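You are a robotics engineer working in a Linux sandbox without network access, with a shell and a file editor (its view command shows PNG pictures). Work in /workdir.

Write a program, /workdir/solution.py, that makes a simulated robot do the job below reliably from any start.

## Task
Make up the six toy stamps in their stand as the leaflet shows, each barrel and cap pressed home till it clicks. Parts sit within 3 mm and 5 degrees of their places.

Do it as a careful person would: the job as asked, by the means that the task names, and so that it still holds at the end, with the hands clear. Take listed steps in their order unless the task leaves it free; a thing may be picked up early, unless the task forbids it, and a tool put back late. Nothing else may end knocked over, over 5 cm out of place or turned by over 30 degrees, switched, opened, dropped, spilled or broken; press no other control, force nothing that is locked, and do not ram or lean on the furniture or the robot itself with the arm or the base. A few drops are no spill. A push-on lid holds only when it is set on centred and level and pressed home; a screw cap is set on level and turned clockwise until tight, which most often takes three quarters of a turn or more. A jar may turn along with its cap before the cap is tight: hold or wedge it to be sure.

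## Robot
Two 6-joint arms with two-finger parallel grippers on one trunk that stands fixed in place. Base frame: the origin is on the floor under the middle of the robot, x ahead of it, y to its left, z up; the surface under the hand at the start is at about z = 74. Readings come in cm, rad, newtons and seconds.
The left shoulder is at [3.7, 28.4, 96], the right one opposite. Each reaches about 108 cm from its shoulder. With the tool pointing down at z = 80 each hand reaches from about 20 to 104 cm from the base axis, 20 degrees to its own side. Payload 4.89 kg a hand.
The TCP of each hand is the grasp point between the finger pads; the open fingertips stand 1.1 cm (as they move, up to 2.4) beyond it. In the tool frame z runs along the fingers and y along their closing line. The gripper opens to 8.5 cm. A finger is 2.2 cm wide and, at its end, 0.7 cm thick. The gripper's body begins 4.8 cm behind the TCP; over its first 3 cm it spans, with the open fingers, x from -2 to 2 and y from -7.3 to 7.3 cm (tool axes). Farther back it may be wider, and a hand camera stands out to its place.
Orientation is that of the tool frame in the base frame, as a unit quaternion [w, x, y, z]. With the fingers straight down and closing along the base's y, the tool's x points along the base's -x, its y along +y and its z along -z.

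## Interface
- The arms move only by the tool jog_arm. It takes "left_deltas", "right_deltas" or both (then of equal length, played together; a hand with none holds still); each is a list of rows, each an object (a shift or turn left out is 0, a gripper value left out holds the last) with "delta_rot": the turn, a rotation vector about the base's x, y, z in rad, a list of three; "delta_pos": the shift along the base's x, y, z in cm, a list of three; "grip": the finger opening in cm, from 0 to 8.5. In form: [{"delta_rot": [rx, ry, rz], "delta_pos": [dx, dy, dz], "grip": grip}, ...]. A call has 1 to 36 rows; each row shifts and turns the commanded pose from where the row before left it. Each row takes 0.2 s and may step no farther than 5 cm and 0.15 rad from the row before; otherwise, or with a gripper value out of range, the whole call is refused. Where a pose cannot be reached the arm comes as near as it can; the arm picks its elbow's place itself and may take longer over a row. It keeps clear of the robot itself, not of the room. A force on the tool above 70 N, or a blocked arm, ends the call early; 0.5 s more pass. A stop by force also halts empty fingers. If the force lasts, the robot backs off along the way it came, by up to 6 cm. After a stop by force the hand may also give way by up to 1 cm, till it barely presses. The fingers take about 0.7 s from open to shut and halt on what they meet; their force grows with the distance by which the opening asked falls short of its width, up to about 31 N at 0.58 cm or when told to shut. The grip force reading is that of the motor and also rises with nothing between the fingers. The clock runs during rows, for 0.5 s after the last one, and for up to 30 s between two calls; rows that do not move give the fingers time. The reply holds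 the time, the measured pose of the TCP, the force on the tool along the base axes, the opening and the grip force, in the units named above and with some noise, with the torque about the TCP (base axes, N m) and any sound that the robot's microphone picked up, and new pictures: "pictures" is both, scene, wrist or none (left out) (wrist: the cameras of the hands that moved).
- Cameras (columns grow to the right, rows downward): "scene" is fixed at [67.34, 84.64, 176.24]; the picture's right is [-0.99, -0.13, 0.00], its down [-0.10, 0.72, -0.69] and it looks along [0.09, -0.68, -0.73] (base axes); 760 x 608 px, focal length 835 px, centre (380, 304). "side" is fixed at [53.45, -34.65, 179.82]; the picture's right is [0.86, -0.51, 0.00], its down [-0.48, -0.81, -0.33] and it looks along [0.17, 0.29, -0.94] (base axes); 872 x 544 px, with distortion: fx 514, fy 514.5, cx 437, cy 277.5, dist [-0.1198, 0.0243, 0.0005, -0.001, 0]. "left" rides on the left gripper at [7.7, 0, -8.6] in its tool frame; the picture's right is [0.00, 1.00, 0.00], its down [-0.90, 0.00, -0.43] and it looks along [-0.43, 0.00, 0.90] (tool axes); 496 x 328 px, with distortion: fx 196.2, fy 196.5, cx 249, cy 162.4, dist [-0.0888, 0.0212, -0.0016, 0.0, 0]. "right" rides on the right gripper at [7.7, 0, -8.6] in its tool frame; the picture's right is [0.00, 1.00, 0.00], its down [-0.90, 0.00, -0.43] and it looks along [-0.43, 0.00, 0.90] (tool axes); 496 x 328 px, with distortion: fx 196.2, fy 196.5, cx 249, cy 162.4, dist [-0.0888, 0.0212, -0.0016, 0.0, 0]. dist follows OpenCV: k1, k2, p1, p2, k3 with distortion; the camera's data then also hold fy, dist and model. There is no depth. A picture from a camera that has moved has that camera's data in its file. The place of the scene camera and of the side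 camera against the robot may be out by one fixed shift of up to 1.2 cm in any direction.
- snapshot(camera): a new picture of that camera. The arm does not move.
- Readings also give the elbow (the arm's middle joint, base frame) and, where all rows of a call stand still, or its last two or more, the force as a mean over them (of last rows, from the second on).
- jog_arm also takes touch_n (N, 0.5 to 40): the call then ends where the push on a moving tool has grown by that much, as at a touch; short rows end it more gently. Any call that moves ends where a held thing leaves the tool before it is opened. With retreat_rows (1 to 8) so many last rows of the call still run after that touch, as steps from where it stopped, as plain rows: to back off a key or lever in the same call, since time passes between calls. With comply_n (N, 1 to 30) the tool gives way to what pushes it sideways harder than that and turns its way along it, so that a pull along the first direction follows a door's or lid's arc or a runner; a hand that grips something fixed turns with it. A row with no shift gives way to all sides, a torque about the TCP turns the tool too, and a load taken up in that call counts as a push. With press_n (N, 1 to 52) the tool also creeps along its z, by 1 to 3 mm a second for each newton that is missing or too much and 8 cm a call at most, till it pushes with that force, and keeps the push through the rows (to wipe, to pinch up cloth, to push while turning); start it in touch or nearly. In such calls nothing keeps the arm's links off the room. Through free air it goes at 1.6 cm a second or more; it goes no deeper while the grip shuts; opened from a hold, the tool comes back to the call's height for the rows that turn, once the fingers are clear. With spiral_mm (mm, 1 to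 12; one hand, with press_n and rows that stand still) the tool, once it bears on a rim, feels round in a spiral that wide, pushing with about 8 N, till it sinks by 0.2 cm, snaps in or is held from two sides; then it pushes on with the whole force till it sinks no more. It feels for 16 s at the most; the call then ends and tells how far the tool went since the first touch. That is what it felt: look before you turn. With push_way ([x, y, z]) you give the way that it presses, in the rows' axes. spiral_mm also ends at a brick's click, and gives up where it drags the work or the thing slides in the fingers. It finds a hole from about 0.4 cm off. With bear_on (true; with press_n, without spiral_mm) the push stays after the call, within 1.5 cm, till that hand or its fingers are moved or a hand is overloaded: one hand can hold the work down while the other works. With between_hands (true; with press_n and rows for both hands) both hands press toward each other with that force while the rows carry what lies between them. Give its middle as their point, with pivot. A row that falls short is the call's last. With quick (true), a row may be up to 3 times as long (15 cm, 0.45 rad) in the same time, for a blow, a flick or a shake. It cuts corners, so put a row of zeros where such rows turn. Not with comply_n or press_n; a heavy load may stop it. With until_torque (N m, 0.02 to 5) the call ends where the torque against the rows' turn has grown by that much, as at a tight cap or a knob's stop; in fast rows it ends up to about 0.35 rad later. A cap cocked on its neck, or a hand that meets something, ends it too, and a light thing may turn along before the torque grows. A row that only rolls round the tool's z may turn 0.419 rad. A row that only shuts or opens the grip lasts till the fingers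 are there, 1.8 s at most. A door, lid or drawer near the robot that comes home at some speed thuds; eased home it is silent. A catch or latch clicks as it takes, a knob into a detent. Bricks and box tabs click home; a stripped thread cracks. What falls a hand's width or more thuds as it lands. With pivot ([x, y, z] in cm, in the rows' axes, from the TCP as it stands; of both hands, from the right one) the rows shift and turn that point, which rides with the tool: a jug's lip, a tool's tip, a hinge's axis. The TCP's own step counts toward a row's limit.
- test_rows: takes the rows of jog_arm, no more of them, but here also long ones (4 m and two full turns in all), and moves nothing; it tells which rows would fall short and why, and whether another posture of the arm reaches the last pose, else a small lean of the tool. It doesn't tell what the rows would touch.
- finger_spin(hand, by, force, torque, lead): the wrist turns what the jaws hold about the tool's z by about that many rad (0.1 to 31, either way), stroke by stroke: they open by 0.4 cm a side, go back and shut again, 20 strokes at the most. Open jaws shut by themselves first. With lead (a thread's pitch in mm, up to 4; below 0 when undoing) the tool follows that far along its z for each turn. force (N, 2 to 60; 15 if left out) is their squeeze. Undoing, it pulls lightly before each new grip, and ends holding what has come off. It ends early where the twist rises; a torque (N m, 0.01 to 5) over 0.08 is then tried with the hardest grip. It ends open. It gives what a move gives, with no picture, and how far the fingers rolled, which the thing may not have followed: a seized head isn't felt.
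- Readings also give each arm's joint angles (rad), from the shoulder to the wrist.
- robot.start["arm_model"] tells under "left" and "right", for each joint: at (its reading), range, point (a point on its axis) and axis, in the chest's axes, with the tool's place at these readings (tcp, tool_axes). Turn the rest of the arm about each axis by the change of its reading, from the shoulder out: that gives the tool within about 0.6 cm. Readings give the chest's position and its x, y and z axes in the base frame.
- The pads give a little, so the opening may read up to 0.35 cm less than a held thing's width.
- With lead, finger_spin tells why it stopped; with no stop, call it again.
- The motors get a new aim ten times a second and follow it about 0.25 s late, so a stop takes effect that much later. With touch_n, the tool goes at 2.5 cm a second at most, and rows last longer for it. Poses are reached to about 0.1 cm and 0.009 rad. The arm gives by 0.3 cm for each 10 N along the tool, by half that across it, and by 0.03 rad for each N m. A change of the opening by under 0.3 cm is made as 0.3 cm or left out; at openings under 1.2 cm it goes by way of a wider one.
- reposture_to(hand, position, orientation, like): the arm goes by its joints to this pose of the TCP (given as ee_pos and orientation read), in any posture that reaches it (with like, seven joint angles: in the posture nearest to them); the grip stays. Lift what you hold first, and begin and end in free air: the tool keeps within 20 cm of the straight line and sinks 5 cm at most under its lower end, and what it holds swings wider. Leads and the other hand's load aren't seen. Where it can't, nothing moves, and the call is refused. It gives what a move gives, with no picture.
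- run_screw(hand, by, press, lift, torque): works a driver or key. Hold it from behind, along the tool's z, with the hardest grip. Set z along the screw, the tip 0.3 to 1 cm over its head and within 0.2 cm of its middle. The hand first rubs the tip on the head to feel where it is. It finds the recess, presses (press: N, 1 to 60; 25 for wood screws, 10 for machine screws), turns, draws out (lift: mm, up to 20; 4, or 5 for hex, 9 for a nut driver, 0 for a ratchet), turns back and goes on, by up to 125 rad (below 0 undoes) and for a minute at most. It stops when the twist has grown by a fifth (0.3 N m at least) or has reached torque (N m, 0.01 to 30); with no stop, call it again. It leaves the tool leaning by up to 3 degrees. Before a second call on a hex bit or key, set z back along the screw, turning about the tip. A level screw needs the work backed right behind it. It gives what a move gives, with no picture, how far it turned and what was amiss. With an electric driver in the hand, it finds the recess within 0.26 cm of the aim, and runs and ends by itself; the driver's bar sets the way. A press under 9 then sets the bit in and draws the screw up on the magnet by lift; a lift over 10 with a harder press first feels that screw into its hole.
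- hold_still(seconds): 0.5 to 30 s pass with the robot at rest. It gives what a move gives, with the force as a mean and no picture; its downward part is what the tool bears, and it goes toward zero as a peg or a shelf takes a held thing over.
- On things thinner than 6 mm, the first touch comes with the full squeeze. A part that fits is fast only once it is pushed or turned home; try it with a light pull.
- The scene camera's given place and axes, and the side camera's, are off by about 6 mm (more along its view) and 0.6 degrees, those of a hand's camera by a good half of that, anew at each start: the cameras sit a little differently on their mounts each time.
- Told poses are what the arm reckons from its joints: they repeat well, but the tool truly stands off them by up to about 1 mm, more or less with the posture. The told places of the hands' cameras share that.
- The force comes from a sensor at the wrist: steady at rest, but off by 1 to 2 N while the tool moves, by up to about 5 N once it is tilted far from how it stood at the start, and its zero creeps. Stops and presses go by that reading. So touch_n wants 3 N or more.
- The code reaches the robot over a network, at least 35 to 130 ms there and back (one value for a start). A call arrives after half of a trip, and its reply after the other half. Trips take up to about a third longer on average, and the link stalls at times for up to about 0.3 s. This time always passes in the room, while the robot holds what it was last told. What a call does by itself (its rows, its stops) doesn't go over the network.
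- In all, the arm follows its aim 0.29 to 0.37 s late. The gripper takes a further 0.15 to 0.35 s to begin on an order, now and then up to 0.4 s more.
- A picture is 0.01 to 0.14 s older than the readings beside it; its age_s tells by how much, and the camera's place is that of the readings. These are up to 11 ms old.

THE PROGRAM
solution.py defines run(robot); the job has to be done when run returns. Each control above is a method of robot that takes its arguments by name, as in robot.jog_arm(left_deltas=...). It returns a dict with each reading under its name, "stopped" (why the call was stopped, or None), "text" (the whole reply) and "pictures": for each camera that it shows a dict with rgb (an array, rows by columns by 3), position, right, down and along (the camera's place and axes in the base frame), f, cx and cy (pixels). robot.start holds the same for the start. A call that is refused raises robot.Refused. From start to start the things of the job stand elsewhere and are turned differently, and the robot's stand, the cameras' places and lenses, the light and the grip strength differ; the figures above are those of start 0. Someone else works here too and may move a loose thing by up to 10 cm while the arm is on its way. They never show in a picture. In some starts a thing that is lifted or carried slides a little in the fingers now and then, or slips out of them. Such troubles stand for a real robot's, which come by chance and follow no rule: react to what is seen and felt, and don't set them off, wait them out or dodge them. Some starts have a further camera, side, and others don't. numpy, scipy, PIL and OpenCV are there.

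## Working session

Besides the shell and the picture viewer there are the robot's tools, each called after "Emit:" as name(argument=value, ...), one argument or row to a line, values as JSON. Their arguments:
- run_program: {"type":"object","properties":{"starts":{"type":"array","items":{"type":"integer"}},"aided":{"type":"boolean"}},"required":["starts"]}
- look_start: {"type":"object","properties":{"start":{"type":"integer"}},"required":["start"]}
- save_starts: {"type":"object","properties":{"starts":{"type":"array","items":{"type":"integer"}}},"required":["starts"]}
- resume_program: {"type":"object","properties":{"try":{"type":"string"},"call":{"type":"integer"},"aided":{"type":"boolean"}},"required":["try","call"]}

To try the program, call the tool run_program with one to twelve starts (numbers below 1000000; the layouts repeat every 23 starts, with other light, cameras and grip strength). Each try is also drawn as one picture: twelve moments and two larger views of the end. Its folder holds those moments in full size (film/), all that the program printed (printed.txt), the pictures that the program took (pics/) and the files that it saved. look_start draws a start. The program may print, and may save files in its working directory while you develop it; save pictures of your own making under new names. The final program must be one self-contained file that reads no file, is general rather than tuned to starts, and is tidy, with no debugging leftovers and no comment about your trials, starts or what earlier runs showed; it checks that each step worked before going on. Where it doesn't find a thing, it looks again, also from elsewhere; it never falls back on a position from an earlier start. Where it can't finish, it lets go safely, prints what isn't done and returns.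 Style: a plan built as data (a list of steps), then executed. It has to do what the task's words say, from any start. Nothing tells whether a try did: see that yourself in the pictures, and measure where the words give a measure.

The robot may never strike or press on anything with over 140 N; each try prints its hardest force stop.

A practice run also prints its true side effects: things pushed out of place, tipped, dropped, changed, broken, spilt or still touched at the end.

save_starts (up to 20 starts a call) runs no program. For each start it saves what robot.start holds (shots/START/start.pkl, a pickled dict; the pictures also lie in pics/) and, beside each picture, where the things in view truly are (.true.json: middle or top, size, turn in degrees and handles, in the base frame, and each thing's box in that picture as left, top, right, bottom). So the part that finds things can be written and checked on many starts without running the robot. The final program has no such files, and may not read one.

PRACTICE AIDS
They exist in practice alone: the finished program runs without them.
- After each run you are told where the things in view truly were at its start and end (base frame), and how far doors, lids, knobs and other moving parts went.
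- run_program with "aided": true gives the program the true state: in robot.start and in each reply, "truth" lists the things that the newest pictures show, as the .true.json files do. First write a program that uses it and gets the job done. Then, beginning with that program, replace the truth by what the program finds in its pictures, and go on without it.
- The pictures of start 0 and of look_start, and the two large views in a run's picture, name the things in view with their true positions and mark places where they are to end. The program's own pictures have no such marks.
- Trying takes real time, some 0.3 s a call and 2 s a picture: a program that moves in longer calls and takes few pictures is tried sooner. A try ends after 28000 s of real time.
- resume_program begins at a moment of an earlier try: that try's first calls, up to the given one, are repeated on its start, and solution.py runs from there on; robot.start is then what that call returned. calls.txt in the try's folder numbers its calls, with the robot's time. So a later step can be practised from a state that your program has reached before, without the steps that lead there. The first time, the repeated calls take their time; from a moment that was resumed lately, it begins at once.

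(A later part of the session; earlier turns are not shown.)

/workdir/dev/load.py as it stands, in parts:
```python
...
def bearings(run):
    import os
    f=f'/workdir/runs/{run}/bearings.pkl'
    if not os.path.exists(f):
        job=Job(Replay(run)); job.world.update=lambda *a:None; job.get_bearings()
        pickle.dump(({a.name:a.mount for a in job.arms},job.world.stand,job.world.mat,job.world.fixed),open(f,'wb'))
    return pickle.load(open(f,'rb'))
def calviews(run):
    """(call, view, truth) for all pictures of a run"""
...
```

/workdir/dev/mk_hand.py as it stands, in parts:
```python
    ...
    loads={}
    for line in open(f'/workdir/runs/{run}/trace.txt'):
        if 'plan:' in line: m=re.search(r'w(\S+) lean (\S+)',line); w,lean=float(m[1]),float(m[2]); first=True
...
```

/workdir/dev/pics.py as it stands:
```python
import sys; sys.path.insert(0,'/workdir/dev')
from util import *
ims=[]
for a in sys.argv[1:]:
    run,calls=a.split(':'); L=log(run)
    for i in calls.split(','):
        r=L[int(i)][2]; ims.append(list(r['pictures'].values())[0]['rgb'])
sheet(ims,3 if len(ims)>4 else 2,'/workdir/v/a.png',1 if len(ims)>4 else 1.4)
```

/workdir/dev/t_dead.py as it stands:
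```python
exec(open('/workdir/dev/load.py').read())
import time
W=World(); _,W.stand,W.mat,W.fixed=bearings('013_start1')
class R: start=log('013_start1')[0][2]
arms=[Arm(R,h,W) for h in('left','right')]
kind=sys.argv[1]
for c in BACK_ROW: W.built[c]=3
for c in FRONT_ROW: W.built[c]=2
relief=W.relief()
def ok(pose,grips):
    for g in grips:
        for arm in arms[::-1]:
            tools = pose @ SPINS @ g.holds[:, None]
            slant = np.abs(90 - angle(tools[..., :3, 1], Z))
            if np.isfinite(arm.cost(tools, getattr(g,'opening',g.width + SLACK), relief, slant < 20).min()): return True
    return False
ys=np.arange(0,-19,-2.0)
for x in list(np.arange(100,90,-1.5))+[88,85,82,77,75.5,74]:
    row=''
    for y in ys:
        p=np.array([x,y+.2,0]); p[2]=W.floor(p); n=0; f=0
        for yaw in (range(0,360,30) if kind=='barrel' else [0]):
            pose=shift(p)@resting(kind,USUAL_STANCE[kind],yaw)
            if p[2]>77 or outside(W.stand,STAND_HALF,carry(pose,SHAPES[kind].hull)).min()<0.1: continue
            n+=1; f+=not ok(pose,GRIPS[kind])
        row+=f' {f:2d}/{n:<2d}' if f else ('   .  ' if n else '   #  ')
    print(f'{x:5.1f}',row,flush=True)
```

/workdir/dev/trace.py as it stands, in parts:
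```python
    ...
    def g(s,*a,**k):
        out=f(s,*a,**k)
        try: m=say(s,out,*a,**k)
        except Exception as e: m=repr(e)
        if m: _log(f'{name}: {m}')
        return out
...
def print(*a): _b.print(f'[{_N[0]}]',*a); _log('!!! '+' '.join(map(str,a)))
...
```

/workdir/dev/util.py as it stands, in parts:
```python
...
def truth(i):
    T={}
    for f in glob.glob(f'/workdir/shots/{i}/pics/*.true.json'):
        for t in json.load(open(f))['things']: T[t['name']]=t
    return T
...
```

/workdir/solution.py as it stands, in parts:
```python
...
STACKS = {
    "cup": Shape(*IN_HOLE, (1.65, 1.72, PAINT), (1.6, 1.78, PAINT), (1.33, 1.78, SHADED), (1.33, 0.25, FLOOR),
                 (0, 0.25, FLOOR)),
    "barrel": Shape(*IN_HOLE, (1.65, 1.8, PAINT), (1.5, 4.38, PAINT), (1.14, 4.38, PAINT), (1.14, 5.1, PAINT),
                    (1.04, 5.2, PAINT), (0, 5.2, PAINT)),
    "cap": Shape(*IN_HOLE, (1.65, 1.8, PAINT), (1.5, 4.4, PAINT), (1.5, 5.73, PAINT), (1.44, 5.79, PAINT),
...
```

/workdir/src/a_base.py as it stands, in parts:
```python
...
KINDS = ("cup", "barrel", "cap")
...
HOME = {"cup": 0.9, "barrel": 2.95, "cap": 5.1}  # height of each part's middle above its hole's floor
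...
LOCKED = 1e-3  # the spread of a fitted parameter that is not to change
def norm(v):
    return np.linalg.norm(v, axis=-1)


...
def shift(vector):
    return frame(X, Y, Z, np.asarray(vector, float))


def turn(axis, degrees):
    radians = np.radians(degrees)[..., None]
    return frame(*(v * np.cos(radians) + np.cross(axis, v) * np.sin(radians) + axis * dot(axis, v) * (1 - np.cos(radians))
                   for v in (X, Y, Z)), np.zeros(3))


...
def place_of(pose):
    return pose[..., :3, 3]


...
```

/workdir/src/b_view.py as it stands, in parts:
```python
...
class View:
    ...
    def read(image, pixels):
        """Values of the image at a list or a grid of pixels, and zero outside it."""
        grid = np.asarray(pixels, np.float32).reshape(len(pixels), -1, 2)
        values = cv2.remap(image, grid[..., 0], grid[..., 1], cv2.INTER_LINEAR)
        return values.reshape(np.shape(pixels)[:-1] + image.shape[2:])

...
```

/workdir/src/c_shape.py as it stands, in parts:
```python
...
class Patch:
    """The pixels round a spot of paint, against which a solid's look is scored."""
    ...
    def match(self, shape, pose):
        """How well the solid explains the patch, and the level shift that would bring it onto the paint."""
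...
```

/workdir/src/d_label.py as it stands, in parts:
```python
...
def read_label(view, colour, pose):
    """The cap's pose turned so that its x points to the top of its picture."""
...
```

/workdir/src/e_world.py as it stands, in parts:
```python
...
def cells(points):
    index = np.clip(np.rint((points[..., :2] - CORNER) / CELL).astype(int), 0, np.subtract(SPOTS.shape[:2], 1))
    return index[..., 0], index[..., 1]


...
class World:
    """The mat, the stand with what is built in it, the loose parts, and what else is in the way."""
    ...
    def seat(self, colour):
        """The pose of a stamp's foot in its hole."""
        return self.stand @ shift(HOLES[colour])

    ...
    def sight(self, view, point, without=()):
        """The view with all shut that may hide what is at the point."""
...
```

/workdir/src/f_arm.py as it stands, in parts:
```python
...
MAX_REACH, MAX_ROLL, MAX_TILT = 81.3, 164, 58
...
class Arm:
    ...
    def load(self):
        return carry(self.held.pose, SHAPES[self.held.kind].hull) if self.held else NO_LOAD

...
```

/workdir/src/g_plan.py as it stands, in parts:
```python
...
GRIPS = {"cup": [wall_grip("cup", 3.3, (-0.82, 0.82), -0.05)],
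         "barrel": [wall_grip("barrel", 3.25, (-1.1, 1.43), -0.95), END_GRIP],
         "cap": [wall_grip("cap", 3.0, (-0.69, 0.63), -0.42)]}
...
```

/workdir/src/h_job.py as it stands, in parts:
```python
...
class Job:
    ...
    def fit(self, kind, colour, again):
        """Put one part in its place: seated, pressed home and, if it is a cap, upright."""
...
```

```bash
cd /workdir; sed -i 's/^for c in BACK_ROW: W.built\[c\]=3/B=[int(c) for c in sys.argv[2]]\nfor c in BACK_ROW: W.built[c]=B[0]/; s/^for c in FRONT_ROW: W.built\[c\]=2/for c in FRONT_ROW: W.built[c]=B[1]/' dev/t_dead.py; OMP_NUM_THREADS=1 python dev/t_dead.py barrel 00 | head -7 > /tmp/o1 &  OMP_NUM_THREADS=1 python dev/t_dead.py cup 00 | head -7; wait; cat /tmp/o1; python - <<'E'
exec(open('/workdir/dev/load.py').read())
_,st,mat,f=bearings('013_start1')
print([ (x,float(f[cells(np.array([x,0.,0]))].round(1))) for x in range(98,112)])
for i in range(23):
    T=truth(i); print(i,[(n.split()[0][:3]+' '+n.split()[-1],t['centre'][:2],t['yaw']) if 'barrel' in n else (n.split()[-1],t['centre'][:2]) for n,t in T.items() if t['centre'][0]>96.5])
E
```

```text
100.0    .     .     .     .     .     .     .     .     .     .  
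 98.5    .     .     .     .     .     .     .     .     .     .  
 97.0    .     .     .     .     .     .     .     .     .     .  
 95.5    .     .     .     .     .     .     .     .     .     .  
 94.0    .     .     .     .     .     .     .     .     .     .  
 92.5    #     #     #     #     #     .     .     .     .     .  
 91.0    #     #     #     #     #     #     .     .     .     .  
100.0  12/12 11/12 11/12 11/12 11/12 11/12 11/12 11/12 11/12 11/12
 98.5   2/12  2/12  1/12   .     .     .     .     .     .     .  
 97.0    .     .     .     .     .     .     .     .     .     .  
 95.5    .     .     .     .     .     .     .     .     .     .  
 94.0   6/12  6/12  6/12  5/12  2/12  1/12   .     .     .     .  
 92.5    #     #     #     #     #     .    1/12   .     .     .  
 91.0    #     #     #     #     #     #    1/9    .     .     .  
[(98, 74.5999984741211), (99, 74.5999984741211), (100, 74.0), (101, 74.0), (102, 74.0), (103, 74.0), (104, 74.0), (105, 74.0), (106, 76.19999694824219), (107, 78.0), (108, 79.80000305175781), (109, 81.5), (110, 83.19999694824219), (111, 85.0)]
0 [('cap', [98.6, -4.8])]
1 [('cap', [97.2, 3.1])]
2 []
3 []
4 []
5 []
6 []
7 []
8 []
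9 [('cap', [97.6, 6.5])]
10 []
11 []
12 [('red barrel', [99.3, -30.1], -148.0)]
13 []
14 []
15 [('cup', [97.9, 16.7]), ('red barrel', [97.3, -25.2], -177.0), ('cap', [97.3, 5.6])]
16 [('ora barrel', [100.7, -33.5], 140.0)]
17 []
18 []
19 []
20 [('cap', [97.0, 6.2]), ('gre barrel', [98.5, -5.4], 118.0)]
21 []
22 []Traceback (most recent call last):
  File "/workdir/dev/t_dead.py", line 28, in <module>
    print(f'{x:5.1f}',row,flush=True)
    ~~~~~^^^^^^^^^^^^^^^^^^^^^^^^^^^^
BrokenPipeError: [Errno 32] Broken pipe
Exception ignored on flushing sys.stdout:
BrokenPipeError: [Errno 32] Broken pipe
Traceback (most recent call last):
  File "/workdir/dev/t_dead.py", line 28, in <module>
    print(f'{x:5.1f}',row,flush=True)
    ~~~~~^^^^^^^^^^^^^^^^^^^^^^^^^^^^
BrokenPipeError: [Errno 32] Broken pipe
Exception ignored on flushing sys.stdout:
BrokenPipeError: [Errno 32] Broken pipe
```

```bash
cd /workdir; cat > dev/t_dead2.py <<'E'
s=open('/workdir/dev/t_dead.py').read()
a,b=s.split("ys=np.arange")
exec(a)
G=namedtuple('G','width opening holds')
base=GRIPS[kind]; g0=base[0]; mode=sys.argv[3]
gs=[G(g.width,g.width+1,g.holds) for g in base]
if 'a' in mode: gs+=[G(g.width,g.width+.7,g.holds@shift(-Z*.5)) for g in base]
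if 'b' in mode:
    for al in (-30,30): gs.append(G(g0.width,5.8,turn(X,al)@g0.holds@shift(-Z*.3)))
if 'c' in mode:
    for al in (-15,15): gs.append(G(g0.width,4.8,turn(X,al)@g0.holds@shift(-Z*.3)))
if 'd' in mode:
    for al in (-45,45): gs.append(G(g0.width,6.2,turn(X,al)@g0.holds@shift(-Z*.3)))
if 'r' in mode: MAX_ROLL=170
if 's' in mode: 
    exec(a[a.index('def ok'):].replace('slant < 20','slant < 32'))
GRIPS[kind]=gs
exec("ys=np.arange"+b.replace("+[88,85,82,77,75.5,74]","[:6]+[85]").replace('0,-19,-2.0','0,-15,-2.0'))
E
run(){ echo $3; OMP_NUM_THREADS=1 python dev/t_dead2.py $@; }; (run barrel 32 a; run barrel 32 as ) > /tmp/o1 & (run barrel 32 ab;  run barrel 32 abs); wait; cat /tmp/o1
```

```text
ab
100.0   2/12   .    2/12  2/12  2/12  1/12  1/12   .  
 98.5    .     .     .     .     .     .     .     .  
 97.0   1/12  2/12  1/12   .     .     .     .     .  
 95.5   4/12  4/12  1/12   .     .     .     .     .  
 94.0   6/12  6/12  5/12  3/12  1/12   .     .     .  
 92.5    #     #     #     #     #     .     .     .  
 85.0    #     #     #     #     #     #    2/8    .  
abs
100.0   2/12   .    2/12  2/12  2/12  1/12  1/12   .  
 98.5    .     .     .     .     .     .     .     .  
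 97.0   1/12  2/12  1/12   .     .     .     .     .  
 95.5   4/12  4/12  1/12   .     .     .     .     .  
 94.0   6/12  6/12  5/12  3/12  1/12   .     .     .  
 92.5    #     #     #     #     #     .     .     .  
 85.0    #     #     #     #     #     #    2/8    .  
a
100.0   8/12  6/12  6/12  6/12  6/12  4/12  3/12  3/12
 98.5   4/12  3/12   .     .     .     .     .     .  
 97.0   5/12  5/12  4/12  1/12   .     .     .     .  
 95.5   8/12  6/12  3/12  2/12   .     .     .     .  
 94.0   8/12  8/12  5/12  4/12  4/12   .     .     .  
 92.5    #     #     #     #     #     .     .     .  
 85.0    #     #     #     #     #     #    4/8    .  
as
100.0   8/12  6/12  6/12  6/12  6/12  4/12  3/12  3/12
 98.5   4/12  3/12   .     .     .     .     .     .  
 97.0   5/12  5/12  4/12  1/12   .     .     .     .  
 95.5   8/12  6/12  3/12  2/12   .     .     .     .  
 94.0   8/12  8/12  5/12  4/12  4/12   .     .     .  
 92.5    #     #     #     #     #     .     .     .  
 85.0    #     #     #     #     #     #    4/8    .  
```

```bash
cd /workdir; cat > dev/t_insp.py <<'E'
exec(open('/workdir/dev/load.py').read())
import re
np.set_printoptions(suppress=True,precision=2,linewidth=200)
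R={}
for run in sys.argv[1:]:
    W=World(); _,W.stand,W.mat,_=bearings(run); calls={}; built=dict(W.built)
    for line in open(f'/workdir/runs/{run}/trace.txt'):
        if m:=re.match(r'\[(\d+)\] inspect: (\w+) (\w+)',line): calls[int(m[1])]=(m[2],m[3],dict(built))
        if m:=re.match(r'\[(\d+)\] fit: ===== (\w+) (\w+)',line): built[m[2]]=KINDS.index(m[3])+1
    for i,v,T in calviews(run):
        if i not in calls: continue
        c,k,W.built=calls[i]; seat=W.seat(c)
        n=sum(t['name'].startswith(c) and norm(np.array(t['centre'][:2])-seat[:2,3])<.7 and t['tilt']<20 for t in T)
        if c=='purple' and k!='cup': n=KINDS.index(k)+1
        point=place_of(seat)+Z*(1+HOME[k]/2); vv=W.sight(v,point,[c]); p=Patch(vv,c,point); s=[];d=[]
        for top in KINDS:
            sc,pose=p.fit(STACKS[top],seat,[.2,.2,.05,LOCKED,LOCKED,LOCKED],(5,3,2,2)); s.append(sc); d.append(norm(place_of(pose)-place_of(seat)))
        try: read_label(vv,c,pose@shift(Z*HOME['cap'])); lab=1
        except Trouble: lab=0
        R.setdefault((k,n),[]).append([*s,d[max(n-1,0)],lab])
        if n and (np.argmax(s)!=n-1 or s[n-1]<.6) or not n: print(run,i,c,k,n,np.array(s),np.array(d),lab)
for key,a in sorted(R.items()): print(key,len(a),np.min(a,0),np.median(a,0),np.max(a,0))
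E
OMP_NUM_THREADS=1 python dev/t_insp.py 012_start0 013_start1 013_start2 013_start3 013_start4 | sed 's/np.int64//'
```

```text
013_start1 84 yellow cup 0 [0.05 0.   0.  ] [0.26 0.   0.  ] 0
013_start2 106 yellow cup 0 [0.54 0.57 0.29] [0.04 0.15 0.14] 0
013_start2 206 yellow barrel 0 [0.6  0.61 0.33] [0.09 0.12 0.12] 0
013_start2 244 yellow barrel 0 [0.59 0.6  0.31] [0.04 0.16 0.17] 0
013_start2 282 yellow barrel 0 [0.53 0.62 0.33] [0.11 0.14 0.14] 0
013_start2 320 yellow barrel 0 [0.54 0.62 0.33] [0.1  0.14 0.13] 0
013_start2 358 yellow barrel 0 [0.56 0.61 0.33] [0.15 0.18 0.18] 0
013_start3 401 green cap 3 [0.16 0.19 0.47] [0.02 0.09 0.14] 1
013_start3 404 green cap 3 [0.18 0.17 0.45] [0.14 0.1  0.14] 1
013_start3 433 green cap 3 [0.22 0.27 0.54] [0.25 0.17 0.16] 1
013_start3 441 green cap 3 [0.23 0.3  0.55] [0.19 0.1  0.12] 1
013_start3 449 green cap 3 [0.17 0.18 0.47] [0.25 0.1  0.12] 1
013_start3 478 green cap 3 [0.19 0.16 0.43] [0.15 0.06 0.1 ] 1
013_start4 53 red cup 0 [0.05 0.   0.  ] [0.19 0.   0.  ] 0
013_start4 355 green barrel 1 [0.5  0.41 0.18] [0.17 0.21 0.22] 0
013_start4 358 green barrel 1 [0.49 0.4  0.17] [0.17 0.22 0.23] 0
013_start4 389 green barrel 1 [0.49 0.41 0.18] [0.18 0.24 0.24] 0
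013_start4 403 green barrel 1 [0.5  0.4  0.17] [0.16 0.22 0.22] 0
('barrel', (0)) 5 [0.53 0.6  0.31 0.04 0.  ] [0.56 0.61 0.33 0.1  0.  ] [0.6  0.62 0.33 0.15 0.  ]
('barrel', (1)) 11 [0.49 0.4  0.17 0.02 0.  ] [0.66 0.45 0.19 0.11 0.  ] [0.81 0.58 0.37 0.2  0.  ]
('barrel', (2)) 20 [0.34 0.72 0.3  0.04 0.  ] [0.54 0.91 0.46 0.14 0.  ] [0.61 0.95 0.51 0.2  0.  ]
('cap', (2)) 1 [0.61 0.88 0.47 0.12 0.  ] [0.61 0.88 0.47 0.12 0.  ] [0.61 0.88 0.47 0.12 0.  ]
('cap', 3) 27 [0.16 0.16 0.43 0.05 1.  ] [0.36 0.56 0.89 0.1  1.  ] [0.43 0.65 0.96 0.16 1.  ]
('cup', (0)) 3 [0.05 0.   0.   0.04 0.  ] [0.05 0.   0.   0.19 0.  ] [0.54 0.57 0.29 0.26 0.  ]
('cup', (1)) 26 [0.77 0.44 0.21 0.02 0.  ] [0.87 0.53 0.31 0.07 0.  ] [0.9  0.61 0.4  0.17 0.  ]
```

```bash
cd /workdir; python dev/pics.py 013_start3:401,433 013_start4:355 013_start2:206
```

```text
(no output)
```

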